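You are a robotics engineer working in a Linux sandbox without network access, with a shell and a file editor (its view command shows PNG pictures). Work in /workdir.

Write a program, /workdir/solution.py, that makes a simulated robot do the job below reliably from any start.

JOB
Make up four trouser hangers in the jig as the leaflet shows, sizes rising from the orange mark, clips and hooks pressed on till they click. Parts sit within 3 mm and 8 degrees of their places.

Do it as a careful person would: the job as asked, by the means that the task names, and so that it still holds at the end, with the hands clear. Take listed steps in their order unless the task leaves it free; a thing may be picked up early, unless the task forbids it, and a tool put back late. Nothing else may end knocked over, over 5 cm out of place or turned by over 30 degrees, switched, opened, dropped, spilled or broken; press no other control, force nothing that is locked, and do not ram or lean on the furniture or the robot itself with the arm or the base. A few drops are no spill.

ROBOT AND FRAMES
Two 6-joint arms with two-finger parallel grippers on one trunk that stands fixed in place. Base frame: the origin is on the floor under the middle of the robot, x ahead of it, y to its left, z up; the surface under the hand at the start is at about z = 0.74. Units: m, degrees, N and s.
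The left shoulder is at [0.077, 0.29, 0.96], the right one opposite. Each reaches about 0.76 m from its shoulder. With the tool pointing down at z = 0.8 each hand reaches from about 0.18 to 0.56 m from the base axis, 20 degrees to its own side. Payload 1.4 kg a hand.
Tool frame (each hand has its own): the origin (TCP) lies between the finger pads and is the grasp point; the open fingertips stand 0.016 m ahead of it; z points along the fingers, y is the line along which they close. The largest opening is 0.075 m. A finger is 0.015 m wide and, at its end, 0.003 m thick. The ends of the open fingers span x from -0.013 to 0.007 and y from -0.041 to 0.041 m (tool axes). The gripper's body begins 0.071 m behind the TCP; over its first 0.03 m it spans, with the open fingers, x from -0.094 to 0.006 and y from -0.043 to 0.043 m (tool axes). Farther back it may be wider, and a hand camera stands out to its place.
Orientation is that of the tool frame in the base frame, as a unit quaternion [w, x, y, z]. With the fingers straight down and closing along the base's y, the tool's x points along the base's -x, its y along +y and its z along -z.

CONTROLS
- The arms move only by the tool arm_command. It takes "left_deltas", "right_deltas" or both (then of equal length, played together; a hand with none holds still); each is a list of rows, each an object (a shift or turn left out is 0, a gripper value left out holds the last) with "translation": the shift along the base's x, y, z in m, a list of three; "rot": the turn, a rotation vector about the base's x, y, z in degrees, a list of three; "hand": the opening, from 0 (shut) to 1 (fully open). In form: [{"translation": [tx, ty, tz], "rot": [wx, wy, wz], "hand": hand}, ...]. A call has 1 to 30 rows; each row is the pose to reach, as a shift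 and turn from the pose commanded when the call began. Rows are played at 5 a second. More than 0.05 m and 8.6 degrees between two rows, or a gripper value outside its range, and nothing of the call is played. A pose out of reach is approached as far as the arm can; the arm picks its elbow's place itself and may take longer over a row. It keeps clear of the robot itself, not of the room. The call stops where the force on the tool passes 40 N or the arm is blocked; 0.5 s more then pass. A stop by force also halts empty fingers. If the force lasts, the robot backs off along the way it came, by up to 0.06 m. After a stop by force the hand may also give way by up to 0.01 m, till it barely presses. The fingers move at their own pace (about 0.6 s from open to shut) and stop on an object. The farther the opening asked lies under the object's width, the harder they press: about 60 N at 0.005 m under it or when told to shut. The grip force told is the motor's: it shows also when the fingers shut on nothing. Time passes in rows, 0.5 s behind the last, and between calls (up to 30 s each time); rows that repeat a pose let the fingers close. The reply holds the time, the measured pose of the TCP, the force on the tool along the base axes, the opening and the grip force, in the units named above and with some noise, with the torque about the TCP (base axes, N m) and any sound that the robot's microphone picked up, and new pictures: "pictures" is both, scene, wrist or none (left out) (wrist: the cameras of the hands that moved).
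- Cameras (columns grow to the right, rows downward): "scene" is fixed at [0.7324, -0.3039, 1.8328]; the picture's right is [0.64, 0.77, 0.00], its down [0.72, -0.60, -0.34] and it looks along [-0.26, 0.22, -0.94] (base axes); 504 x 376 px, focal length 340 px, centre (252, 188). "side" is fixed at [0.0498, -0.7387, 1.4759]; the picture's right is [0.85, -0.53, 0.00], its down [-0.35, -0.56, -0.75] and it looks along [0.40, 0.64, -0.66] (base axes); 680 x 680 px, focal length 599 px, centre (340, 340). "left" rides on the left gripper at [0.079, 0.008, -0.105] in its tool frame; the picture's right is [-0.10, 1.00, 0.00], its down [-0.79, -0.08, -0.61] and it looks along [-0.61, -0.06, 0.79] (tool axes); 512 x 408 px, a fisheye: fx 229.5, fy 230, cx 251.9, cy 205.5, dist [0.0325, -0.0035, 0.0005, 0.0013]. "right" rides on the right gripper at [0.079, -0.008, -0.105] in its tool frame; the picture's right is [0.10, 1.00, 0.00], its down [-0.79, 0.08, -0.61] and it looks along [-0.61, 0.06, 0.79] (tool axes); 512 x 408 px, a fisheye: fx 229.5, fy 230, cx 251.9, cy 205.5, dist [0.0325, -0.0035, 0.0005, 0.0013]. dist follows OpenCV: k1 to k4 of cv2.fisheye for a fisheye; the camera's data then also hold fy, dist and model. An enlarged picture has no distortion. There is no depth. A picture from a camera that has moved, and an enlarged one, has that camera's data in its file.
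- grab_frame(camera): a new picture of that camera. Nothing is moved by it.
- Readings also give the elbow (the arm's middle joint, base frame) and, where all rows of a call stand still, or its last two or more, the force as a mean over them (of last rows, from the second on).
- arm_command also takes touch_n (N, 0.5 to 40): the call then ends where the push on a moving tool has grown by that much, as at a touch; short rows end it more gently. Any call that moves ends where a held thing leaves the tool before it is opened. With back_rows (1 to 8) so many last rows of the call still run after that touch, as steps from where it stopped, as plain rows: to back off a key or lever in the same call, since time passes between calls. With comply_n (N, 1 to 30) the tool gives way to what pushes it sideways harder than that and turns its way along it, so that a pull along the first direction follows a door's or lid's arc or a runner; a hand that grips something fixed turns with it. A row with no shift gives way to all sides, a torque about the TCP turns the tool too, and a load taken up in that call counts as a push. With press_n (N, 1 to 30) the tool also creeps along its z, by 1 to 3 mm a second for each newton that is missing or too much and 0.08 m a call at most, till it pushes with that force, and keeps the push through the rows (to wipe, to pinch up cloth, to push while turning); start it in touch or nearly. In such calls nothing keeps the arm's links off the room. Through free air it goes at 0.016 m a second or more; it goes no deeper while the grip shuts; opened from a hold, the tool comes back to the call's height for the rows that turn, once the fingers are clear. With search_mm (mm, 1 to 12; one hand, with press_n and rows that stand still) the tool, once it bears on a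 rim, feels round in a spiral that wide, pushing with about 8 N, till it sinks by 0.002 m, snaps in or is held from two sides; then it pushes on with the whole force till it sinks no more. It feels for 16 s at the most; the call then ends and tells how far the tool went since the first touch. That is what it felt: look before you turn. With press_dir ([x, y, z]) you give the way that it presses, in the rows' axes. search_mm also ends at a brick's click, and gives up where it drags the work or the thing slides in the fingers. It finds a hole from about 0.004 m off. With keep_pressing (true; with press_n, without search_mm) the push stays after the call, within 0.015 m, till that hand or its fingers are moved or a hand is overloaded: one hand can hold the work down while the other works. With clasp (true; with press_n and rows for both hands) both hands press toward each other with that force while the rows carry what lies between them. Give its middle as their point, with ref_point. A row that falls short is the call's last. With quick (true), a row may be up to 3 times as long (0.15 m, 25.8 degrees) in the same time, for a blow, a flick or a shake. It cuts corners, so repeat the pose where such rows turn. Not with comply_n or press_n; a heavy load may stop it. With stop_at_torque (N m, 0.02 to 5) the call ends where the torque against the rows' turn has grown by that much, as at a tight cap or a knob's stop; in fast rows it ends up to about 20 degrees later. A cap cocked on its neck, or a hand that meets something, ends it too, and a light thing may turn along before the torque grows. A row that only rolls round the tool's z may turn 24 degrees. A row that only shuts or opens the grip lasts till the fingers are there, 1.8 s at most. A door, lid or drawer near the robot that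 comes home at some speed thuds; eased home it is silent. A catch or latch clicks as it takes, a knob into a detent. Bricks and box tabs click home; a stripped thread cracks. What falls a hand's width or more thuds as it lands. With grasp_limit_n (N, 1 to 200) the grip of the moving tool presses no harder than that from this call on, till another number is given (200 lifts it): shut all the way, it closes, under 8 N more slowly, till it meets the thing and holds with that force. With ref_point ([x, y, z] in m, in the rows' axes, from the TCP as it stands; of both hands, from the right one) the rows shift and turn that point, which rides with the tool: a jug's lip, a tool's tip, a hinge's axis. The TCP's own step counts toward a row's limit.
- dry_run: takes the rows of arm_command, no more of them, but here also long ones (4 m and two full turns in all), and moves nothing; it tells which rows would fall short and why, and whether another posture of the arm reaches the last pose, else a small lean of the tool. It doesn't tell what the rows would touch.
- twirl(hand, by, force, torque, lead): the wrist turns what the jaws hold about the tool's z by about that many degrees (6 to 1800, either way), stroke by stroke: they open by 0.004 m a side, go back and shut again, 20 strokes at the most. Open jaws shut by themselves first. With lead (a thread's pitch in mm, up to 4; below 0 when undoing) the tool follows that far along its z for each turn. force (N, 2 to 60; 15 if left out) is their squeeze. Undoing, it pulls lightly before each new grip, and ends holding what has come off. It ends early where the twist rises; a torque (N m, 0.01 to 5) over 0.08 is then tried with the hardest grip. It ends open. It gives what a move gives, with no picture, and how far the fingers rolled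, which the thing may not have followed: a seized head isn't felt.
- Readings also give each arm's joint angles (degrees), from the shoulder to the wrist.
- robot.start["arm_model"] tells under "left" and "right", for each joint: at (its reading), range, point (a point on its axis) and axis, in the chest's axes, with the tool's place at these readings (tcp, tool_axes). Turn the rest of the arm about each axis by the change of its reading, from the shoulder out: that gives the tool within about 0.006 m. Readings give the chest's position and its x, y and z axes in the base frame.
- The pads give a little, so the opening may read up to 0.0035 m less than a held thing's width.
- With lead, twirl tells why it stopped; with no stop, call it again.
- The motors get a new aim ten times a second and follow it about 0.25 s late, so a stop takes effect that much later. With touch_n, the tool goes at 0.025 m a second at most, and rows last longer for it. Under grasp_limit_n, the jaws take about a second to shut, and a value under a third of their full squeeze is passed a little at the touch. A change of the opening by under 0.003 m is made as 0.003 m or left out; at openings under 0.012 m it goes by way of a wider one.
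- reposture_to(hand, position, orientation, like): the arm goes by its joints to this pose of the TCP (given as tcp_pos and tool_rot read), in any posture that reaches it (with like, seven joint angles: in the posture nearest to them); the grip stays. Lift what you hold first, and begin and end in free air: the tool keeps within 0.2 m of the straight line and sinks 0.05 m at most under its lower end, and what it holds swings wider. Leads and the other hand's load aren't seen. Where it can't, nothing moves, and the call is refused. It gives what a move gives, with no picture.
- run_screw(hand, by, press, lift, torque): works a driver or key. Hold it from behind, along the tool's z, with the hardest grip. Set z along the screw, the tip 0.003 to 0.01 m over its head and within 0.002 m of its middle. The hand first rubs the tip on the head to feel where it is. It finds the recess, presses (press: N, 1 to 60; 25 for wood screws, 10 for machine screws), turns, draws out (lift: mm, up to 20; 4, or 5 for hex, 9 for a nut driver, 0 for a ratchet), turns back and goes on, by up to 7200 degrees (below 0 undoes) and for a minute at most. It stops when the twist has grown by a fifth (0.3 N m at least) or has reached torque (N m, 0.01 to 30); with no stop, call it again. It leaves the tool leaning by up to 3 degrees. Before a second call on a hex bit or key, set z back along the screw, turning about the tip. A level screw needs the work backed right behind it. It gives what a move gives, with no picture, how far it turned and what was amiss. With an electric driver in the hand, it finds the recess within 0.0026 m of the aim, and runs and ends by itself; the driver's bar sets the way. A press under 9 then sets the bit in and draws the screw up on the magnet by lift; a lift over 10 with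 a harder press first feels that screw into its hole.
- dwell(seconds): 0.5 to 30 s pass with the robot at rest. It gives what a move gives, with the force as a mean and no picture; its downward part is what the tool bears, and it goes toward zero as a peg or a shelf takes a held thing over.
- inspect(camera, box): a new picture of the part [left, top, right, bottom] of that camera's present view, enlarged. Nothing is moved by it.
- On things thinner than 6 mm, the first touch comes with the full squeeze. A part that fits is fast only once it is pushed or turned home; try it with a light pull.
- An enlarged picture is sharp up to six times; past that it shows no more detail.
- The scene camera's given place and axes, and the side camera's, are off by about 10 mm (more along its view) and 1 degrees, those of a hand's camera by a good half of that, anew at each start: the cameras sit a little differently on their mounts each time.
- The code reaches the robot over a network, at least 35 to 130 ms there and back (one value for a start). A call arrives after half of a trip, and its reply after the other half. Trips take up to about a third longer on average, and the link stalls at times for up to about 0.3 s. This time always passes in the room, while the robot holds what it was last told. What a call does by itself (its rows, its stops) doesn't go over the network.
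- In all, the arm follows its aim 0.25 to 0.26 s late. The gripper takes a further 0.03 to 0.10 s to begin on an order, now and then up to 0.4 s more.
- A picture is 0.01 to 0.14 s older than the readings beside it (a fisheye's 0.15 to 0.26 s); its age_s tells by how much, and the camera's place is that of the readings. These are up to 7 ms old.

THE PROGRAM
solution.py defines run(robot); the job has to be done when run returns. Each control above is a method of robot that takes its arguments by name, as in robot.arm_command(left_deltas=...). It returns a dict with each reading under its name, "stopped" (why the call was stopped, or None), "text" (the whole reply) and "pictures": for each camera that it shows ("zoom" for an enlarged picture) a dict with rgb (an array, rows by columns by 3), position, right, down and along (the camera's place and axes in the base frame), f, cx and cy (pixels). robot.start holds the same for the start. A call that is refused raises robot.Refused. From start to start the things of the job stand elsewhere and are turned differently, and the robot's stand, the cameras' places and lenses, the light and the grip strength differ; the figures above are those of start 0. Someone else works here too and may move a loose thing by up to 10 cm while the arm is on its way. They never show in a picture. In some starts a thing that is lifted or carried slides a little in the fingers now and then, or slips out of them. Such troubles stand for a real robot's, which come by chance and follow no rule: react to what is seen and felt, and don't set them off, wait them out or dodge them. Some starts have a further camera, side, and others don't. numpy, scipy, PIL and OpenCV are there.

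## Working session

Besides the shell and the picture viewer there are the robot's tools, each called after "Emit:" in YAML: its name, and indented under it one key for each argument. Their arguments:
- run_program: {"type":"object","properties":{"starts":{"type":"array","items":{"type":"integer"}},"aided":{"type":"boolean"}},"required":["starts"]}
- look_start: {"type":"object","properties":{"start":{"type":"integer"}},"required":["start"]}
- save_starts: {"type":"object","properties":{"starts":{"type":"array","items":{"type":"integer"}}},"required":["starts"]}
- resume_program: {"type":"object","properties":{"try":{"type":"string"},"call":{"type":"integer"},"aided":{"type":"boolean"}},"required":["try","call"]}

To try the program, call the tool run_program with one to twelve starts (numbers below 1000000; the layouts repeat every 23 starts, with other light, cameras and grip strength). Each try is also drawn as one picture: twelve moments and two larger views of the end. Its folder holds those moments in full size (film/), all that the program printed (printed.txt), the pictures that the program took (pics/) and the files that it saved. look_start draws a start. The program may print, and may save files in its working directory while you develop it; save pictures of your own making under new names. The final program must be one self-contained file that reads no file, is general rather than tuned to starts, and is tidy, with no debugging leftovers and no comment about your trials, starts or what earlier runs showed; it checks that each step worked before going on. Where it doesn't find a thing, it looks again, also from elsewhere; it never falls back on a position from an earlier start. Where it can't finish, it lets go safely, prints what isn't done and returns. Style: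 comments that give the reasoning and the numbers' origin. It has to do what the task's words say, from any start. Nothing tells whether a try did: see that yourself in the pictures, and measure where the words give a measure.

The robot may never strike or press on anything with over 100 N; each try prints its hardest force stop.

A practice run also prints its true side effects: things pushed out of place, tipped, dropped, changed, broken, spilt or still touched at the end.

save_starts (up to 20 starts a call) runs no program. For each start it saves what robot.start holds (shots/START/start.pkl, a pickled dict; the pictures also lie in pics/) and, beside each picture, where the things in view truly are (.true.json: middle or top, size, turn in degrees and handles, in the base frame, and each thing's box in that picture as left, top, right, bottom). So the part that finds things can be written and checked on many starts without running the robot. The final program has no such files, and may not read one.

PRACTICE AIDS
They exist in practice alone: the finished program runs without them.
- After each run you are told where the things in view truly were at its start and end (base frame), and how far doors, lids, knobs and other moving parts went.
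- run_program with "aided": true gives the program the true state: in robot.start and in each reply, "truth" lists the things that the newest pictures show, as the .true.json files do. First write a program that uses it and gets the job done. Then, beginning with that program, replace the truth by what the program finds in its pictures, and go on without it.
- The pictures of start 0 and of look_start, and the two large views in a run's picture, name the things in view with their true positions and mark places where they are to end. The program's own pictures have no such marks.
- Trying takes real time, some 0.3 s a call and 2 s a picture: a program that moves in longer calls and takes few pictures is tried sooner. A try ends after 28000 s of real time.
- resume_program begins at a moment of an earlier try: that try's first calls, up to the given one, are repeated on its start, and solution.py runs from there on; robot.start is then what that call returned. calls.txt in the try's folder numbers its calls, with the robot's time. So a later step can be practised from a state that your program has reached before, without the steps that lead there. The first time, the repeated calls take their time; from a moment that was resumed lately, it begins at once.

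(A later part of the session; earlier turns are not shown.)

```bash
cd /workdir && cat src/job.py; cat dev/lib.py; cat dev/o.sh
```

```text
# ---------------------------------------------------------------- handling the parts
class Lost(Trouble):
    """A part is not where it was thought to be."""

    def __init__(self, part, how):
        super().__init__(f'a {part.kind.name} {how}')
        self.part = part


def refit(view, part):
    """Fit a part within its doubt or, if clearly better, within three times as much. Tells whether it is seen."""
    near, far = (Part(part.kind, part.T, part.cov * wider).match(view) for wider in (1, 9))
    winner = far if far.score > max(near.score + 0.05, 0.42) else near
    if part.kind is CLIPS:
        # An earlier look may have taken its jaws for its tabs.
        other = Part(CLIPS, winner.flipped())
        other.doubt(3, 4)
        winner = other if other.match(view).score > max(winner.score + 0.1, 0.47) else winner
    say('fit', part.kind.name, np.round([100 * near.score, 100 * far.score]), (winner.centre() - part.centre()) * 1000, pose_error(winner.T, part.T)[3:] / DEG, tag=1); shot(view, [winner], None)  #D
    part.score = winner.score
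    if part.score > 0.3:
        part.adopt(winner, view)
    return part.score > 0.3


def pointing_at(point, yaws, leans):
    return np.concatenate([pose(rz(yaw * DEG) @ DOWN, point) @ leans for yaw in yaws])


class Handler(Cell):
    def __init__(self, robot):
        super().__init__(robot)
        self.failed = []

    def way_out(self, arm, T, opening, length=0.045):
        """The shift by which an open hand at T gets clear with the most room; it also comes in that way."""
        space, back, options = self.space(), -T[:3, 2], [(1, 0.02 * UP)]
        level = unit(back * [1, 1, 0] + 0.3 * T[:3, 0] * [1, 1, 0])
        ways = UP + back, UP, back, back - T[:3, 0], 0.2 * UP + level, 0.2 * UP - level
        for cost, way in enumerate(map(unit, ways)):
            end = shifted(T, length * way)
            if arm.ease(end) > 0 and berth(arm.side, arm.posture(end)) > -0.002:
                room = min(space.room(shifted(T, share * length * way), opening) for share in (0.15, 0.3, 0.5, 0.75, 1))
                free = space.gaps(hand_points(end, opening)).min()
                options.append((0.0001 * cost - min(room, 0.002) - 0.1 * min(free, 0.015), length * way))
        return min(options, key=lambda o: o[0])[1]

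    def watch(self, arm, part):
        """Refit a part to a new picture of a hand camera, taking the camera's place as right."""
        view = arm.look(apply(part.T, part.shape.corners), 0.012)
        view.screens += self.screens(arm, part)
        return refit(view, part)

    def carried(self, arm):
        arm.load.T = arm.tool() @ inv(arm.held.grip)
        return arm.load

    def check_grip(self, arm, mm=2.0, degrees=4.0):
        """Is the part still in the fingers, and how does it sit?"""
        part = self.carried(arm)
        part.doubt((mm, 0.5, mm), degrees, arm.tool()[:3, :3], apply(arm.tool(), PINCH))
        if arm.get('finger_gap') < 0.0008:
            arm.load = None
            raise Lost(part, 'has left the fingers')
        if not self.watch(arm, part) or part.score < 0.38:
            self.find_in_fingers(arm, part)
        if part.score < 0.3:
            self.set_down_unseen(arm)
            raise Lost(part, 'could not be made out in the fingers')
        arm.held.grip = inv(part.T) @ arm.tool()

    def find_in_fingers(self, arm, part):
        """Try every way that a part can have swung about the pinch, rolled between the pads or slid down."""
        pinch, axes = apply(arm.tool(), PINCH), arm.tool()[:3, :3]
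        about = [axes[:, 1]] + [part.T[:3, :3] @ arm.held.hold.axis] * arm.held.hold.round
        poses = [turned(part.T, rot(axis * angle * DEG), pinch) for axis in about for angle in range(-120, 121, 12)]
        poses += [shifted(part.T, -down * (UP - axes[2, 1] * axes[:, 1])) for down in (0.005, 0.01, 0.015)]
        view = arm.look(np.vstack([apply(T, part.kind.coarse[::9]) for T in poses]), 0.005)
        view.screens += self.screens(arm, part)
        tries = [Part(part.kind, T) for T in poses]
        for each in tries:
            each.doubt((2.5, 0.7, 2.5), 7, axes, pinch)
            each.match(view)

        def worth(each):
            # Among so many tries some fit other edges by chance, most easily where little of the part would show.
            swing = norm(pose_error(each.T, part.T)[3:]) / DEG
            return each.score - 0.002 * swing - 0.3 * view.hidden(apply(each.T, part.kind.coarse[::3])).mean()

        winner = max(tries, key=worth)
        say('NOTE swung', round(100 * winner.score), round(100 * worth(winner)), pose_error(winner.T, part.T) * U); shot(view, [winner], 'swung')  #D
        if winner.score > 0.38 and worth(winner) > part.score + 0.04:
            part.adopt(winner, view)

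    def set_down_unseen(self, arm):
        """Let go of a part, however it hangs, low over the freest spot of the board."""
        space, options = self.space(), []
        for spot, cost in zip(*free_spots(space, [arm], 0.1)):
            tools = pointing_at(spot + 0.03 * UP, range(-90, 91, 30), LEANS[6:14])
            costs = cost + awkwardness(arm, tools) + norm(tools - arm.tool(), axis=(1, 2))
            options += zip(costs, tools)
        for _, T in sorted(options, key=lambda o: o[0]):
            if space.room(T, 0.04) > 0.004 and space.arm_room(arm, T) > 0.005:
                break
        else:
            raise Trouble('there is no free spot to lay a part on')
        self.travel(arm, arm.joints_for(shifted(T, 0.08 * UP)))
        with contextlib.suppress(Trouble):
            arm.line(T, touch_n=8)
        self.let_go(arm, arm.get('finger_gap') + 0.02)

    def close_on(self, part, grasp, T):
        arm = grasp.arm
        if arm.reach(T):
            arm.settle(T, 0.0011, 2)
        if norm(pose_error(arm.tool(), T)[:3]) > 0.004:
            raise Trouble('the hand did not get to its grasp')
        # A hard squeeze would roll a curved wire over.
        gap = arm.close(13 if grasp.hold.width < 0.005 and grasp.hold.round else 50)
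        say('closed', gap, grasp.hold.width, pose_error(arm.tool(), T) * U, arm.get('wrist_force'))  #D
        if gap < 0.0008 and part.troubles > 2 and not self.other(arm).load:
            raise Lost(part, 'is not what it seemed')
        # The pads give by up to 3.5 mm.
        if not max(grasp.hold.width - 0.0045, 0.0008) < gap < grasp.hold.width + 0.003:
            raise Trouble('the fingers did not close on the part as planned')
        arm.load, arm.held = part, grasp

    def pick(self, part, grasp):
        arm, planned = grasp.arm, part.T
        self.failed.append(grasp)
        self.travel(arm, arm.joints_for(shifted(grasp.T, self.way_out(arm, grasp.T, grasp.opening))), grasp.opening)
        part.doubt((1.5, 1.5, 0.8), 0.7 if part.kind is BARS else 1.5)
        # Behind the robot's plate, or white on white at a grazing angle, the view from above has to do.
        unseen = in_sight(arm.camera()[:3, 3], part.centre()) and not self.watch(arm, part)
        if unseen and (part.score < 0.15 or part.troubles < 2):
            if self.examine(part):
                raise Trouble(f'a {part.kind.name} is hard to see')
            raise Lost(part, 'is not where it was')
        if part.T[:3, 2] @ planned[:3, 2] < 0.95:
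            self.failed.pop()
            raise Trouble(f'a {part.kind.name} lies otherwise than was thought')
        moved, stands = part.T @ inv(planned), abs(planned[2, :3] @ grasp.hold.axis) > 0.9
        yaw = 0 if grasp.hold.round and stands else math.atan2(moved[1, 0], moved[0, 0])
        change = pose_error(pose(rz(yaw) @ grasp.T[:3, :3], apply(moved, grasp.T[:3, 3])), grasp.T)
        # At the end of its reach the hand follows the part only as far as it can.
        share = next((share for share in (1, 0.7, 0.35) if arm.ease(nudged(grasp.T, share * change)) > -1), 0)
        self.close_on(part, grasp, nudged(grasp.T, share * change))
        hidden = not in_sight(arm.camera()[:3, 3], part.centre())
        arm.line(shifted(arm.tool(), (0.022 if hidden else 0.035) * UP))
        if hidden:
            # Out from under the plate; forward, as a fall from higher up could bounce over the table's edge.
            self.travel(arm, arm.joints_for(shifted(arm.tool(), 0.06 * X + 0.05 * UP)))
        self.check_grip(arm, 2, 1.5 if part.kind is BARS else 4)
        self.failed.pop()

    def hand_over(self, giver, step):
        grasp, taker, part = step.grasp, step.grasp.arm, giver.load
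        self.failed.append(grasp)
        self.travel(giver, giver.joints_for(step.place @ giver.held.grip))
        self.travel(taker, taker.joints_for(self.carried(giver).T @ backed(grasp.grip, 0.035)), grasp.opening)
        part.doubt(2.5, 2)
        if not self.watch(taker, part) or part.score < 0.36:
            raise Trouble('the part is not seen in the other hand')
        self.close_on(part, grasp, part.T @ grasp.grip)
        giver.load = None
        giver.grip(giver.held.hold.width + 0.012)
        giver.line(backed(giver.tool(), 0.04))
        self.check_grip(taker)
        self.failed.pop()

    def let_go(self, arm, opening):
        self.carried(arm)
        arm.load = None
        arm.grip(opening)
        with contextlib.suppress(Trouble):
            arm.line(shifted(arm.tool(), self.way_out(arm, arm.tool(), opening)))

    def lay_down(self, arm, step):
        part = arm.load
        self.travel(arm, arm.joints_for(shifted(step.grasp.T, 0.035 * UP)))
        arm.reach(step.grasp.T)
        self.let_go(arm, step.grasp.opening)
        part.T = come_to_rest(part.kind, part.T, self.jig)

    def recover(self, trouble):
        """After a step has gone wrong: free the empty hands, see what the others hold, and find what is lost."""
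        lost = [trouble.part] if isinstance(trouble, Lost) else []
        for arm in self.arms:
            if arm.load:
                try:
                    self.check_grip(arm)
                except Lost as loss:
                    lost.append(loss.part)
        for arm in self.arms:
            if not arm.load:
                self.back_off(arm)
        for part in lost:
            self.parts.remove(part)
            self.search(part.centre())

    def back_off(self, arm):
        """Take an empty hand out from among things."""
        other = self.other(arm)
        opening = arm.get('finger_gap') + 0.01 * (arm.get('grip_force') > 5)
        arm.grip(opening)
        if other.load and norm(arm.tool()[:3, 3] - other.tool()[:3, 3]) < 0.15:
            arm.line(backed(arm.tool(), 0.035 if arm.ease(backed(arm.tool(), 0.035)) > 0 else 0))
        elif self.space().gaps(hand_points(arm.tool(), opening)).min() < 0.008:
            arm.line(shifted(arm.tool(), self.way_out(arm, arm.tool(), opening)))

import sys,time,pickle,glob
sys.path.insert(0,'/workdir/dev')
from lg import *
from truth import things
import os
for _f in 'kin fit parts arm survey plan route cell job main'.split():
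    if os.path.exists(f'/workdir/src/{_f}.py'): exec(compile(open(f'/workdir/src/{_f}.py').read(),_f+'.py','exec'))
np.set_printoptions(precision=2,suppress=True,linewidth=170)
U=np.array([1000,1000,1000,57.3,57.3,57.3])
def draw(v,things,gamma=.7,most=900,scale=1):
    im=np.ascontiguousarray((255*(v.raw[...,::-1].clip(0,255)/255)**gamma).astype(np.uint8))
    if scale!=1: im=cv2.resize(im,None,fx=scale,fy=scale,interpolation=cv2.INTER_CUBIC)
    for t in things:
        P,o,ol,_=v.edges(t,most)
        for u,k in zip((v.project(P)+.5)*scale,ol): im[int(u[1]),int(u[0])]=(0,0,255) if k else (0,255,0)
    return im
SH=dict(JIG=JIG,BAR=BAR,CLIP=CLIP,MARKER=MARKER,HOOK=HOOK,F0=FINGERS[0],F1=FINGERS[1],PALM=PALM)
def rundir(r):
    a,b=r.split('_'); return glob.glob(f'/workdir/runs/{int(a):03d}_*start{b}')[0]
def unpack(t):
    K={k.name:k for k in KINDS}; o=Part(K[t[1]],t[2],t[3]) if t[1] else Thing(SH.get(t[0]),t[2],t[3]); o.prior0=t[4]; return o
def replay(r,n):
    d=pickle.load(open(f'{rundir(r)}/v{n:03d}.pkl','rb'))
    v=View(dict(rgb=cv2.imdecode(d['jpg'],1),f=d['f'],cx=d['centre'][0]+.5,cy=d['centre'][1]+.5),d['T'])
    v.screens=[unpack(t) for t in d['screens'] if t[0]]; v.things=[unpack(t) for t in d['things']]; v.balance=d['balance']; v.name=d['name']; v.id=f'{r}:{n}'; return v
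def replays(runs,names=None,kind=None):
    for r in runs:
        for f in sorted(glob.glob(rundir(r)+'/v*.pkl')):
            d=pickle.load(open(f,'rb'))
            if (not names or d['name'] in names) and (not kind or (d['things'] and kind in (d['things'][0][1] or ''))): yield replay(r,int(f[-7:-4]))
from mont import mont
def load_job(r,n):
    """job restored offline from dump n of run r; readings are faked from the dump"""
    import types
    d=pickle.load(open(f'{rundir(r)}/d{n:04d}.pkl','rb')); st={}
    for s,q,g in zip(('left','right'),d['q'],d['gaps']):
        sg=-1 if s=='left' else 1; a=q/DEG
        st[s+'_joint angles']=[sg*a[0],a[1],0,a[2],a[3],sg*a[4]+90,sg*a[5]]; st[s+'_tcp_pos']=fk(s,q)[:3,3]; st[s+'_finger_gap']=g
    src=open('/workdir/exp/dbg.py').read(); exec(src[src.index('def restore'):src.index('def final_look')],globals())
    job=restore(types.SimpleNamespace(start=st),d); return job,job.seats[d['seat']]
_s=open('/workdir/exp/dbg.py').read(); exec(_s[_s.index('def desc'):_s.index('_call=')])
import json
def hand_views(r,job,lo,hi):
    """calibrated views of the program's own zoom pictures, by picture file number"""
    for f in sorted(glob.glob(rundir(r)+'/pics/*_zoom.json'),key=lambda f:int(os.path.basename(f).split('_')[0])):
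        n=int(os.path.basename(f).split('_')[0])
        if lo<=n<=hi:
            p=json.load(open(f)); p['rgb']=cv2.imread(f[:-4]+'png')[...,::-1].copy(); C=camera_pose(p)
            o=[]
            for a in job.arms:
                T=C@inv(a.nominal_mount); q=ik(a.side,T)
                if leeway(q)>-3 and p.get('camera',a.side)==a.side: o.append((a,q))
            for a,q in o:
                v=View(p,a.true_pose(q)@a.mount(),spread(1,.25)); v.screens=a.hand_things(a.true_pose(q)); v.balance=a.balance; v.n=n; v.arm=a; yield v
#!/bin/bash
# usage: o.sh run_start from_call [to_call]
r=${1%_*}; s=${1#*_}; f=$(ls -d /workdir/runs/$(printf %03d $r)_*start$s)/out.txt
grep -v "! .'stops so far" $f | awk -v a=${2:-0} -v b=${3:-99999} '{n=substr($1,2)+0} n>=a&&n<=b' | sed -E 's/Traceback.*File "solution.py", line ([0-9]+), in ([a-z_]+)(.*)File "solution.py", line/TB \2:\1 ../; s/[~^]{3,}//g; s/hand out of reach approached as far as the arm can: //; s/<advance<fill_seats//; s/the arm would //' | cut -c1-${W:-260}
```

```bash
cd /workdir && W=170 dev/o.sh 39_262 520 | grep -v "^c[0-9]* *[0-9.]*s* *arm_command" | head -120; ls runs/039_start262/d0[56]*.pkl
```

```text
c520 p114 held clip [58 58] [0.1 0 -0.1] [0 -0 0.1]
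c521 p115 target bar [78 79] [-0.5 -0.7 -0.2] [0 -0.5 -0]
c526 p116 hop [0 0 0] [-0.6 0.3 -0] -8.0 [0.4 -0.1 0.1]
c527 p116 down [0.4 -0.5 9.1 0.2 -0.1 -0] [0.5 0.0 0.1]
c530 p116 check_seat clip [59 59] [-0.5 -1.5 0.5] [-0.3 0.2 0.6]
c530 p117 seated 1.7 [-0.3 0.2 0.6]
c535 p117 poke 2.5 L hold[0 0 45] w22 y0 l0 t0 [0.7 -0.7 4.6]
c536 p117 press 4 [2.4 -0.5 -1.3] [-0.6 -0.2 5.1]
c537 p117 press 8 [3.5 -0.5 -2.8] [1.7 -0.3 10.7]
c538 p117 press 12 [4.5 -0.1 -3.3] [0.1 0.7 10.8]
c539 p117 press 16 [4.5 -0.4 -3.9] [0.8 -0.9 13.3]
c540 p117 press 20 [5.1 -0.2 -4.6] [-1.7 1.2 14.6]
c541 p117 ! ['heard: snap']
c541 p117 press 24 [6.1 0.8 -5.5] [-0.2 -0.1 18.1]
c543 p117 === red marker
c545 p117 examine red marker [68 68] [-0.2 0 0.1] at [144.5 -3.1 8.3] [0 0 1] -0.1
c545 p118 route fit 0.7 L hold[0 0 9] w22 y-90 l25 t1
c547 p118 pre red marker [70 70] [-0.8 -0.1 -0.8] [-0.7 1.4 -0.2]
c552 p119 closed 0.0208 0.022 [-0.6 -0.2 0.2 -0.1 0.1 0] [0.5 -0.7 3.0]
c554 p119 held red marker [59 59] [-0.1 1.3 -0.3] [-0.6 0.7 -0]
c554 p120 step fit 0.0 L hold[0 0 9] w22 y-20 l24 t0
c556 p120 jig left 0.69 [-0.5 0.1 -0.4 0.1 -0.3 0.2] 1
c557 p121 held red marker [60 60] [-0.1 0.1 0.1] [0.1 -0 -0.1]
c558 p122 target bar [73 74] [0.1 -0.5 -0] [0 -0.6 -0]
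c566 p123 hop [0 0 0] [0 1.9 0.1] -7.4 [0.2 -0.6 0.7]
c567 p123 down [-0.5 -0.2 2 0.2 -0.2 -0.2] [0.3 0.7 1.0]
c570 p123 check_seat red marker [79 79] [-1.1 -1.5 0.5] [-0.2 -0.2 -1.1]
c570 p124 seated 1.9 [-0.2 -0.2 -0]
c570 p124 === blue marker
c572 p124 examine blue marker [79 79] [-0.6 -2 0] at [170.5 -327.9 1.1] [-1 0 -0] 1.4
c572 p125 route lay 13.9 R hold[0 0 9] w22 y-6 l20 t0
c574 p125 pre blue marker [68 69] [0.6 0.8 1.5] [-0.3 -1.1 0.2]
c578 p126 closed 0.0196 0.022 [1.2 -0.2 -0.1 -0.1 -0.2 0.2] [-1.4 0.1 -0.4]
c580 p126 held blue marker [78 78] [-1.5 0.3 0.4] [0.3 -0.8 0.1]
c580 p127 step lay 33.8 R hold[0 0 9] w22 y39 l20 t-1
c587 p127 examine blue marker [66 67] [-0.1 -0.2 0.2] at [97.9 -201.2 11.2] [-1 -0 0] -0.1
c587 p128 route lay 13.3 R hold[0 0 9] w22 y40 l0 t0
c589 p128 pre blue marker [67 68] [0.2 -1.6 -0.1] [-1.4 1.5 -0.2]
c593 p129 closed 0.0196 0.022 [0.8 0.5 -0.3 0.1 0.1 -0] [-0.8 -0.2 0.6]
c595 p129 held blue marker [75 76] [-0 0.1 1.3] [-1.4 1.8 0.1]
c595 p130 step None inf None
c599 p130 TROUBLE a blue marker had to be let go anyhow put_aside
c603 p130 candidate blue marker 0.71
c605 p130 examine blue marker [76 77] [0.3 0.5 0.2] at [78.2 -309.6 8.6] [0.1 -0 1] 1.1
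c607 p131 examine blue marker [76 76] [-0.1 -1.2 -0.3] at [78.2 -310.8 8.3] [0 0 1] 1.1
c607 p132 route fit 0.0 R hold[0 0 9] w22 y-90 l14 t0
c609 p132 pre blue marker [74 75] [-0.1 1 0.5] [-0.7 0.1 -0.2]
c609 p133 NOTE flipped blue marker
c609 p133 TROUBLE a blue marker lies otherwise than was thought pick<take_up
c613 p133 examine blue marker [81 81] [-0.3 -0.2 -0.5] at [77.8 -309.9 8.4] [0 0 -1] 1.4
c613 p134 TROUBLE no hand can take a blue marker as it lies take_up
c617 p134 examine blue marker [76 76] [-0.4 1.8 0.1] at [77.4 -308.2 8.4] [0 -0 -1] 1.3
c617 p135 TROUBLE no hand can take a blue marker as it lies take_up
c619 p135 NOTE afresh
c621 p135 NOTE propped 74 74
c621 p135 examine bar [74] [-0.5 0.6 -0.5] at [29.5 0.6 50.5] [0 -0 1] 36.2
c621 p136 bar ok 0.9 [-0 -0.1 -0]
c623 p136 examine blue marker [78 78] [0 -0.3 0] at [77.4 -308.4 8.5] [0 -0 -1] 1.4
c623 p137 TROUBLE no hand can take a blue marker as it lies take_up
c627 p137 examine blue marker [75 81] [-1.7 -1 0.5] at [75.7 -309.4 8.9] [-0.1 -0 -1] 0.8
c627 p138 TROUBLE no hand can take a blue marker as it lies take_up
c631 p138 examine blue marker [82 82] [0.3 2.1 -0.2] at [76 -307.4 8.8] [-0.1 -0 -1] 1.3
c631 p139 TROUBLE no hand can take a blue marker as it lies take_up
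c635 p139 examine blue marker [80 78] [0.1 -1.7 -0.1] at [76.1 -309.1 8.7] [-0 -0 -1] 2.0
c635 p140 TROUBLE no hand can take a blue marker as it lies take_up
c637 p140 NOTE afresh
c639 p140 NOTE propped 73 73
c639 p140 examine bar [73] [-0.3 0.6 -0.4] at [29.7 0.6 50.6] [0 0 1] 36.2
c639 p141 bar ok 0.8 [0.1 -0.1 -0]
c641 p141 examine blue marker [80 79] [1.9 0.3 -0.2] at [78 -308.8 8.4] [-0 0 -1] 1.3
c643 p143 END real 1681 s cpu 156 s
runs/039_start262/d0505.pkl
runs/039_start262/d0516.pkl
runs/039_start262/d0543.pkl
runs/039_start262/d0554.pkl
runs/039_start262/d0570.pkl
runs/039_start262/d0580.pkl
runs/039_start262/d0584.pkl
runs/039_start262/d0595.pkl
runs/039_start262/d0605.pkl
runs/039_start262/d0611.pkl
runs/039_start262/d0615.pkl
runs/039_start262/d0619.pkl
runs/039_start262/d0621.pkl
runs/039_start262/d0625.pkl
runs/039_start262/d0629.pkl
runs/039_start262/d0633.pkl
runs/039_start262/d0637.pkl
runs/039_start262/d0639.pkl
```

```bash
cd /workdir && cat src/plan.py
```

```text
# ---------------------------------------------------------------- room for the hands
def hand_skin():
    """Points on a shut hand, the side each moves to as it opens, and the room each needs."""
    groups = []
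    for s, finger in zip((-1, 1), FINGERS):
        tip = np.vstack([finger.pieces[0], np.array(box((-3.5, 5.5), (0, s * 2.5), (16,))) / 1000])
        groups += [(skin([piece], mm / 1000), s) for piece, mm in zip([tip, *finger.pieces[1:]], (3, 6, 10, 11))]
    body = [box((-94, 6), (-43, 43), (-90, -71)), box((-94, -70), (-22, 22), (-110, -90)),
            lathe([(29, -90), (29, -195)], 12, (-44, 0)), box((-16, 76), (-8, 8), (-129, -120)),
            [(x, y, z) for y in (-19, 19) for x, z in ((70, -123), (84, -138), (101, -125), (88, -109))]]
    groups.append((skin([np.array(p) / 1000 for p in body], 0.011), 0))
    points = np.vstack([p for p, _ in groups])
    sides = np.concatenate([np.full(len(p), s) for p, s in groups])
    # The fingertips are placed to a millimetre; the hand's tilt adds to that farther back.
    return points, sides[:, None] * [0, 0.5, 0], 0.0006 + 0.045 * norm(points - [0.002, 0, 0.016], axis=1)


HAND, HAND_SIDES, HAND_ROOM = hand_skin()
TIPS = HAND[:, 2] > 0.012
HAND_CORNERS = np.array([(*p, 1000) for p in box((-94, 6), (-43, 43), (-80, -190)) + [(101, 0, -125)]]) / 1000
BOARD_RIM = [np.array(box(x, y, (-10, 0))) / 1000 for s in (-1, 1)
             for x, y in (((s * 169 - 20, s * 170 - 20), (-430, 430)), ((-190, 150), (s * 429, s * 430)))]
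JIG_SKIN = np.vstack([skin([p], 0.0025) for p in [p for p in JIG.pieces if p[:, 2].max() > 0.005] + BOARD_RIM])


def distances(tree, points, most):
    """How far each point is from the tree's points; infinite beyond `most`, which saves time."""
    return tree.query(points, distance_upper_bound=most)[0]


def hand_points(T, opening):
    return apply(T, HAND + opening * HAND_SIDES)


def link_centres(side, q):
    """Centres of 50 mm balls that cover the arm from the shoulder to the wrist motors."""
    points, axes, _ = chain(side, q)
    forearm = points[2] + rz(q[0]) @ ry(q[1] + q[2]) @ [-0.06, 0, 0.04]
    return np.vstack([np.linspace(points[1], points[2], 6)[1:], np.linspace(forearm, points[3], 6),
                      points[4], points[4] - 0.045 * axes[4]])


def from_plate(points):
    """Distances from the plate that the arms stand on."""
    x, y, z = points.T
    return norm(np.maximum([x - 0.15, np.abs(y) - 0.48, np.abs(z - 0.83) - 0.04], 0), axis=0)


def in_sight(eye, target):
    """Whether a camera sees a place, and 2 cm round it, past the robot's plate."""
    return PLATE.first_hit(eye, target[None] - 0.02 * X)[0] > 1


def from_body(points):
    """The least distance of some points from the robot's plate, the arms' feet and the mast."""
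    x, y, z = points.T
    feet = np.hypot(np.hypot(x - 0.06, np.abs(y) - 0.3), np.maximum(z - 0.96, 0)) - 0.058
    return min(from_plate(points).min(), feet.min(), np.hypot(np.maximum(x, 0), y).min() - 0.062)


def berth(side, q, opening=0.035):
    """How much nearer the robot would let an arm come to its body: as dry_run tells, it keeps 16 mm."""
    joints, _, T = chain(side, q)
    hand, balls = hand_points(T, opening), link_centres(side, q)
    return min(from_body(hand), from_body(balls[-2:]) - 0.024, from_plate(balls[6:-2]).min() - 0.045,
               cdist(np.linspace(joints[1], joints[2], 6), hand[::3]).min() - 0.046) - 0.016


def may_push(arm, T, force):
    """Whether the robot accepts the aim that pushes down with this force; it lies well beyond the tool's pose T."""
    q = arm.posture(T)
    aim = q + force * arm.give(q)
    return berth(arm.side, q) > 0.012 and berth(arm.side, aim) > 0.004 and leeway(aim) > -2


class Space:
    """Everything that a hand must keep off: the ground, the furniture, the fixture and some parts."""

    def __init__(self, jig, parts, but=None):
        # What lies on the table is in front of the leaflet's foot.
        self.jig, self.foot = jig, max(0.2, apply(inv(jig), but.centre())[0] + 0.045 if but else 0)
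        skins = [apply(part.T, part.kind.skin) for part in parts if part is not but]
        self.tree = cKDTree(np.vstack([apply(jig, JIG_SKIN), *skins]), balanced_tree=False)

    def gaps(self, points, most=0.025):
        local = apply(inv(self.jig), points)
        z = points[:, 2]
        # The leaflet leans back behind the board, and odds and ends lie to its left.
        foot = np.where(np.abs(local[:, 1] + 0.04) < 0.29, self.foot, 0.26)
        leaflet = (z - TABLE_TOP - 2.2 * (local[:, 0] - foot)) / 2.4
        clutter = np.maximum(0.53 - local[:, 1], z - TABLE_TOP - 0.06)
        return np.minimum.reduce([distances(self.tree, points, most), z - ground(self.jig, points),
                                  leaflet, clutter, from_plate(points) - 0.002])

    def room(self, T, opening):
        return (self.gaps(hand_points(T, opening), 0.016) - HAND_ROOM).min()

    def arm_room(self, arm, T):
        """The room round the forearm and the wrist motors, which hang as low as the hooks when the hand leans."""
        balls = link_centres(arm.side, np.nan_to_num(arm.posture(T)))[8:]
        return distances(self.tree, balls, 0.09).min() - 0.05


def arms_apart(a, qa, b, qb):
    """The room between one arm's links and the other's links and hand, and the other way round."""
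    balls = [link_centres(arm.side, q) for arm, q in ((a, qa), (b, qb))]
    hands = [hand_points(fk(arm.side, q), 0.05)[::6] for arm, q in ((a, qa), (b, qb))]
    return min(cdist(*balls).min() - 0.1, *(cdist(balls[k], hands[1 - k]).min() - 0.055 for k in (0, 1)))


# ---------------------------------------------------------------- grasps
class Hold:
    """A place to grip a part (mm): between two faces along `axis`, or, if round, anywhere across it.

    At need it may be taken as far off as `span`. With `fitting` it serves to put the part in its place.
    """

    def __init__(self, centre, span, axis, width, cost, fitting=False, round_=False, squares_up=False):
        self.centre, self.span = np.array(centre) / 1000, np.array(span) / 1000
        self.axis, self.width = unit(axis), width / 1000
        self.cost, self.fitting, self.round, self.squares_up = cost, fitting, round_, squares_up


BARS.holds = [Hold((0, 0, 32), (0, 0, 4), Z, 12, 0, fitting=True, round_=True)] + \
    [Hold((0, y, 12), (0, 6, 3), X, 7, 0.5, fitting=True) for y in (-26, 26)] + \
    [Hold((0, y, 9), (0, 9, 0), Z, 18, 0.5) for y in (-45, -28, 28, 45)]
CLIPS.holds = [Hold((0, 0, 45), (6, 0, 5), Y, 22, 0, fitting=True, squares_up=True)] + \
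    [Hold((0, 0, z), span, axis, width, 0.2, squares_up=True)
     for z in (10, 24) for span, axis, width in (((6, 0, 7), Y, 22), ((0, 7, 7), X, 17))] + \
    [Hold((0, 0, 28), (5, 6, 0), Z, 56, 2.5, squares_up=True)]
for each in MARKERS:
    each.holds = [Hold((0, 0, 9), (0, 0, 4), Z, 22, 0, fitting=True, round_=True),
                  Hold((0, 0, 8), (7, 7, 0), Z, 16, 1, squares_up=True)]
# A hook is held by the very top of its collar, or the fingertips would stand on the marker before it clicks.
HOOKS.holds = [Hold((0, 0, 26.7), (0, 0, 0.5), Z, 15, 0, fitting=True, round_=True)] + \
    [Hold((0, 0, LOOP_Z), (0, 0, 0), rx(a * DEG) @ Y, 44, 0.5) for a in (-10, 5, 20, 35, 50)] + \
    [Hold((0, *at), (0, 0, 0), X, 4, 1.2) for at in WIRE[3:-1:3]]
# A curved wire that is pinched in its own plane may roll over between the pads, so it costs more.
HOOKS.holds += [Hold((0, *(a + b) / 2), (0, 0, 0), (0, *(b - a)), 4, 2.5, round_=True)
                for a, b in zip(WIRE[::2], WIRE[1::2])]
# With the loop between the fingers the hand can only lean along the bar. Across the loop it leans, and reaches, ahead.
# But so the hook can swing about the pinch, which makes this the last choice.
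HOOKS.holds += [Hold((0, 0, LOOP_Z), (0, 0, 0), Y, 44, 6, fitting=True)]


class Grasp:
    """The tool at T, opened so far, about to take a hold; `grip` is the tool's pose in the part's frame then."""

    def __init__(self, arm, hold, T, grip, opening, cost):
        self.arm, self.hold, self.T, self.grip, self.opening, self.cost = arm, hold, T, grip, opening, cost


def closings(hold, T, may_turn=False):
    """Directions to close along, each with the turn that the fingers give the part, and a cost."""
    axis = T[:3, :3] @ hold.axis
    level = unit(np.cross(axis, UP)) if abs(axis[2]) < 0.97 else unit(np.cross(axis, X))
    if hold.round:
        return [(rot(axis * a * DEG) @ level, np.eye(3), 0) for a in range(0, 360, 15)]
    turns = [(np.zeros(3), 0)]
    if hold.squares_up and may_turn:
        turns += [(s * 16 * DEG * about, 1) for s in (-1, 1) for about in (level, np.cross(axis, level))]
    return [(s * rot(turn) @ axis, rot(turn), cost) for turn, cost in turns for s in (-1, 1)]


# Where a hold is pinched, in the tool's frame: 7 mm from the fingers' ends.
PINCH = np.array([0.0005, 0, 0.0085])


def bite(point):
    """How far inside the outline of a finger pad a point of the tool's frame lies."""
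    x, z = point[0], point[2]
    return min(0.007 - x, 0.0155 - z, (0.0212 - x - z) / 1.41, (x + 0.0055 + 0.83 * (0.0145 - z)) / 1.3)


def strain(ease):
    """A cost for postures near a limit."""
    return 1.5 * np.maximum(0, 1 - ease / 14) ** 2


def awkwardness(arm, tools, least=3, entry=None):
    """The cost of working with the tool at these poses: least with level fingers and a slight lean.

    With `entry` the work is to fit a part. At a lean of 53 degrees the hand camera is level with the fingertips and
    no longer sees into the jig.
    """
    ease = arm.ease(tools, shifted(tools, (entry.hover + 0.004 if entry else 0.04) * UP))
    lean = np.arctan2(-tools[..., 2, 0], -tools[..., 2, 2]) / DEG
    ahead = (tools[..., 0, :] @ HAND_CORNERS.T).min(-1)
    cost = 5 * tools[..., 2, 1] ** 2 + ((lean - 15) / 50) ** 2 + strain(ease) + ramp(ahead, 0.19, 0.15)
    if entry:
        cost = np.where(lean < 58, cost + (np.maximum(np.abs(lean) - 28, 0) / 14) ** 2, np.inf)
    possible = (ease > least) & (np.abs(tools[..., 2, 1]) < 0.55) & (np.abs(lean - 20) < 65 - 3 * least)
    return np.where(possible, cost, np.inf)


def own_room(kind, grip, opening):
    """The room between the hand and the part that it is round."""
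    return (distances(kind.tree, hand_points(grip, opening), 0.012) - np.minimum(HAND_ROOM, 0.003)).min()


def checked(arm, kind, T, space, hold, centre, tool, squared, cost):
    """The grasp near `tool` for which there is room, lifted clear of the ground if need be; else None."""
    lift = max((ground(space.jig, tips) + 0.0013 - tips[:, 2]).max()
               for tips in (hand_points(tool, hold.width + extra)[TIPS] for extra in (0, 0.009)))
    for more in (0, 0.002, 0.004):
        at = shifted(tool, (max(lift, 0) + more) * UP)
        depth = bite(apply(inv(at), centre))
        if depth < 0.001:
            break
        if own_room(kind, inv(squared) @ at, hold.width + 0.005) < 0:
            continue
        room = space.room(at, hold.width + 0.009)
        if room < -0.004:
            break
        if room > 0 and space.room(at, hold.width) > 0:
            # The aim that holds the soft arm in a pose can lie a centimetre nearer to the body than the pose itself.
            spare = min(berth(arm.side, arm.posture(shifted(at, up * UP)), hold.width + 0.018) for up in (0, 0.03))
            if not spare > 0 or space.arm_room(arm, at) < 0:
                break
            beside = (distances(space.tree, hand_points(at, hold.width + 0.009), 0.016) - HAND_ROOM).min()
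            cost += 5 * ramp(spare, 0.014, 0) + 2 * ramp(beside, 0.004, 0) + 0.5 * max(0, 4.5 - depth * 1000)
            for extra, dearer in ((0.018, 0), (0.013, 0.3), (0.009, 0.8)):
                opening = hold.width + extra
                if own_room(kind, inv(T) @ at, opening) > 0 and (extra < 0.01 or space.room(at, opening + 0.003) > 0):
                    return Grasp(arm, hold, at, inv(squared) @ at, opening, cost + dearer)
    return None


LEANS = np.array([pose(ry(-a * DEG)) for a in range(-30, 72, 5)])


def grasps(arm, kind, T, space, fitting=False, onward=None, each=2, dice=None):
    """Ways for an arm to hold a part that is at T, roughly the best first, `each` to a closing direction or else all.

    `onward` tells what grips (the tool's poses in the part's frame) would cost afterwards.
    With `dice` the holds are varied at random, to find a way at the end of the reach or in a tight corner.
    """
    def vary(by):
        return np.asarray(by) * (dice.uniform(-1, 1, 3) if dice else 0.0)

    options, entry = [], kind.entry if fitting and not onward else None
    for hold in kind.holds:
        for y, turn, cost in closings(hold, T, not entry) if hold.fitting or not fitting else ():
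            askew = rot(vary([8 * DEG] * 3))
            y, centre = askew @ y, apply(T, hold.centre + vary(hold.span))
            if abs(y[2]) < 0.55:
                down = unit(y[2] * y - UP)
                tools = (pose(np.c_[np.cross(y, down), y, down] @ rot(vary([0, 2.5 * DEG, 0])), centre) @ LEANS
                         @ pose(None, -np.abs(vary([0.003, 0, 0.004])) - PINCH))
                squared, taken = T if hold.round else turned(T, askew @ turn, centre), []
                costs = hold.cost + cost + awkwardness(arm, tools, 1 if dice else 3, entry) + (3 if dice else 0)
                if onward and np.isfinite(costs).any():
                    costs += onward(inv(squared) @ tools)
                options += [(costs[k], k, taken, (hold, centre, tools[k], squared))
                            for k in np.nonzero(np.isfinite(costs))[0]]
    for cost, k, taken, option in sorted(options, key=lambda o: o[0]):
        if not each or (len(taken) < each and all(abs(k - other) > 2 for other in taken)):
            grasp = checked(arm, kind, T, space, *option, cost)
            if grasp:
                taken.append(k)
                yield grasp


def last_resorts(arms, kind, T, space, dice):
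    """Grasps that a random search of 20 s finds where none of the usual ones fits."""
    until = time.process_time() + 20
    while time.process_time() < until:
        for arm in arms:
            yield from grasps(arm, kind, T, space, dice=dice)


def best(found, count):
    return sorted(itertools.islice(found, count), key=lambda f: f.cost)


for each in KINDS:
    each.tree = cKDTree(each.skin)
    # Turned by any of its twins, a part looks and fits the same.
    each.twins = np.array([pose(rz(a * DEG)) for a in range(0, 360, {HOOKS: 360, BARS: 180, CLIPS: 180}.get(each, 10))])


def setting(kind, held, places, space, slack=0.0):
    """The best way to lower a held part into one of these poses without changing the grip; else None.

    With `slack` less room will do, and at need the part may go in as far askew as its seat allows.
    """
    arm, width = held.arm, held.hold.width
    tries = [(places, 0, 25)]
    if slack:
        shares = np.unique(np.array(box(*[np.linspace(-1, 1, 5)] * 3)) * (kind.entry.askew > 0), axis=0)
        askew = np.array([nudged(T, np.r_[0, 0, 0, share * kind.entry.askew]) for share in shares for T in places])
        tries.append((askew, np.repeat((shares ** 2).sum(1), len(places)), 200))
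    for poses, dearer, most in tries:
        tools = poses @ held.grip
        costs = awkwardness(arm, tools, 1.8 if slack else 3, kind.entry) + dearer
        for k in np.argsort(costs)[:most]:
            if (np.isfinite(costs[k]) and space.room(tools[k], width + 0.009) > -slack
                    and may_push(arm, tools[k], kind.entry.push) and space.arm_room(arm, tools[k]) > -slack
                    and all(space.room(shifted(tools[k], up * UP), width) > -slack for up in (0.008, 0.016, 0.025))):
                return Grasp(arm, held.hold, tools[k], held.grip, width + 0.009, costs[k])
    return None


def passes(kind, held, wanted, slack=0.0):
    """Of the wanted grasps, those that a second hand can take while the first one holds the part."""
    width = held.hold.width
    tree = cKDTree(np.vstack([hand_points(backed(held.grip, back), width + extra)
                              for back, extra in ((0, 0), (0, 0.01), (0.02, 0.01))]), balanced_tree=False)
    need = 0.003 + 2.5 * HAND_ROOM - slack
    for grasp in wanted:
        opening = grasp.hold.width + 0.014
        for grip in kind.twins @ grasp.grip:
            if all((distances(tree, hand_points(backed(grip, back), gap)[::step], 0.03) > need[::step]).all()
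                   and (not back or own_room(kind, backed(grip, back), gap) > 0)
                   for back, gap, step in ((0, opening, 12), (0, grasp.hold.width, 1), (0, opening, 1),
                                           (0.012, opening, 2), (0.025, opening, 2))):
                yield Grasp(grasp.arm, grasp.hold, None, grip, opening, grasp.cost)


def screened(kind, giver, taker):
    """The share of a part that the giver's fingers hide from the taker's camera."""
    eye = apply(inv(giver.grip) @ backed(taker.grip, 0.035), taker.arm.mount()[:3, 3])
    points, half = apply(inv(giver.grip), kind.coarse), giver.hold.width / 2 * Y
    hits = [finger.first_hit(eye - s * half, points - s * half) for s, finger in zip((-1, 1), FINGERS)]
    return (np.minimum(*hits) < 1).mean()


TURNS = np.array([pose(R) for R in Rotation.random(1500, random_state=0).as_matrix()])


def station(kind, giver, taker, space, start, dice=None):
    """Where to hand over a part that comes from `start`, and at what cost. With `dice` the choice is varied.

    In case it should fall, the part stays low, away from the table's edge and on its own side of the jig.
    """
    def roomy_at(place):
        hands = [(g.arm, backed(place @ g.grip, back)) for back in (0, 0.045) for g in (giver, taker)]
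        points = np.vstack([apply(place, kind.coarse)] + [hand_points(T, 0.05)[::8] for _, T in hands])
        if space.gaps(points).min() < 0.022 or min(space.arm_room(*hand) for hand in hands) < 0.02:
            return False
        postures = [(arm, arm.posture(T)) for arm, T in hands]
        return (all(arms_apart(*postures[0], *other) > 0.01 for other in postures[1::2])
                and all(berth(arm.side, q, 0.06) > 0.015 for arm, q in postures))

    spots = np.array(box((-0.11, -0.06, 0), (-0.22, 0, 0.22), (0.07, 0.11, 0.18)))
    x, y, z = spots.T
    crossing = y * apply(inv(space.jig), start)[1] < 0
    risks = 10 * (z - 0.07) + 9 * np.maximum(-0.04 - x, 0) + 1.2 * crossing + 2 * (y == 0)
    risks += 3 * dice.random(len(spots)) if dice else 0
    found, least = None, np.inf
    for risk, spot in sorted(zip(risks, apply(space.jig, spots)), key=lambda o: o[0]):
        if risk + 0.2 > least:
            break
        places, costs = shifted(TURNS @ pose(None, -kind.centre), spot), np.full(len(TURNS), risk)
        for grasp in (giver, taker):
            tools = places @ grasp.grip
            ease = grasp.arm.ease(tools, backed(tools, 0.045))
            keep = (ease > 5) & ((tools[:, 2] @ HAND_CORNERS.T).min(1) > BOARD_TOP + 0.01)
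            places, costs = places[keep], (costs + strain(ease / 1.5))[keep]
        for k in np.argsort(costs)[:6]:
            if costs[k] < least and roomy_at(places[k]):
                found, least = places[k], costs[k]
    return found, least
```

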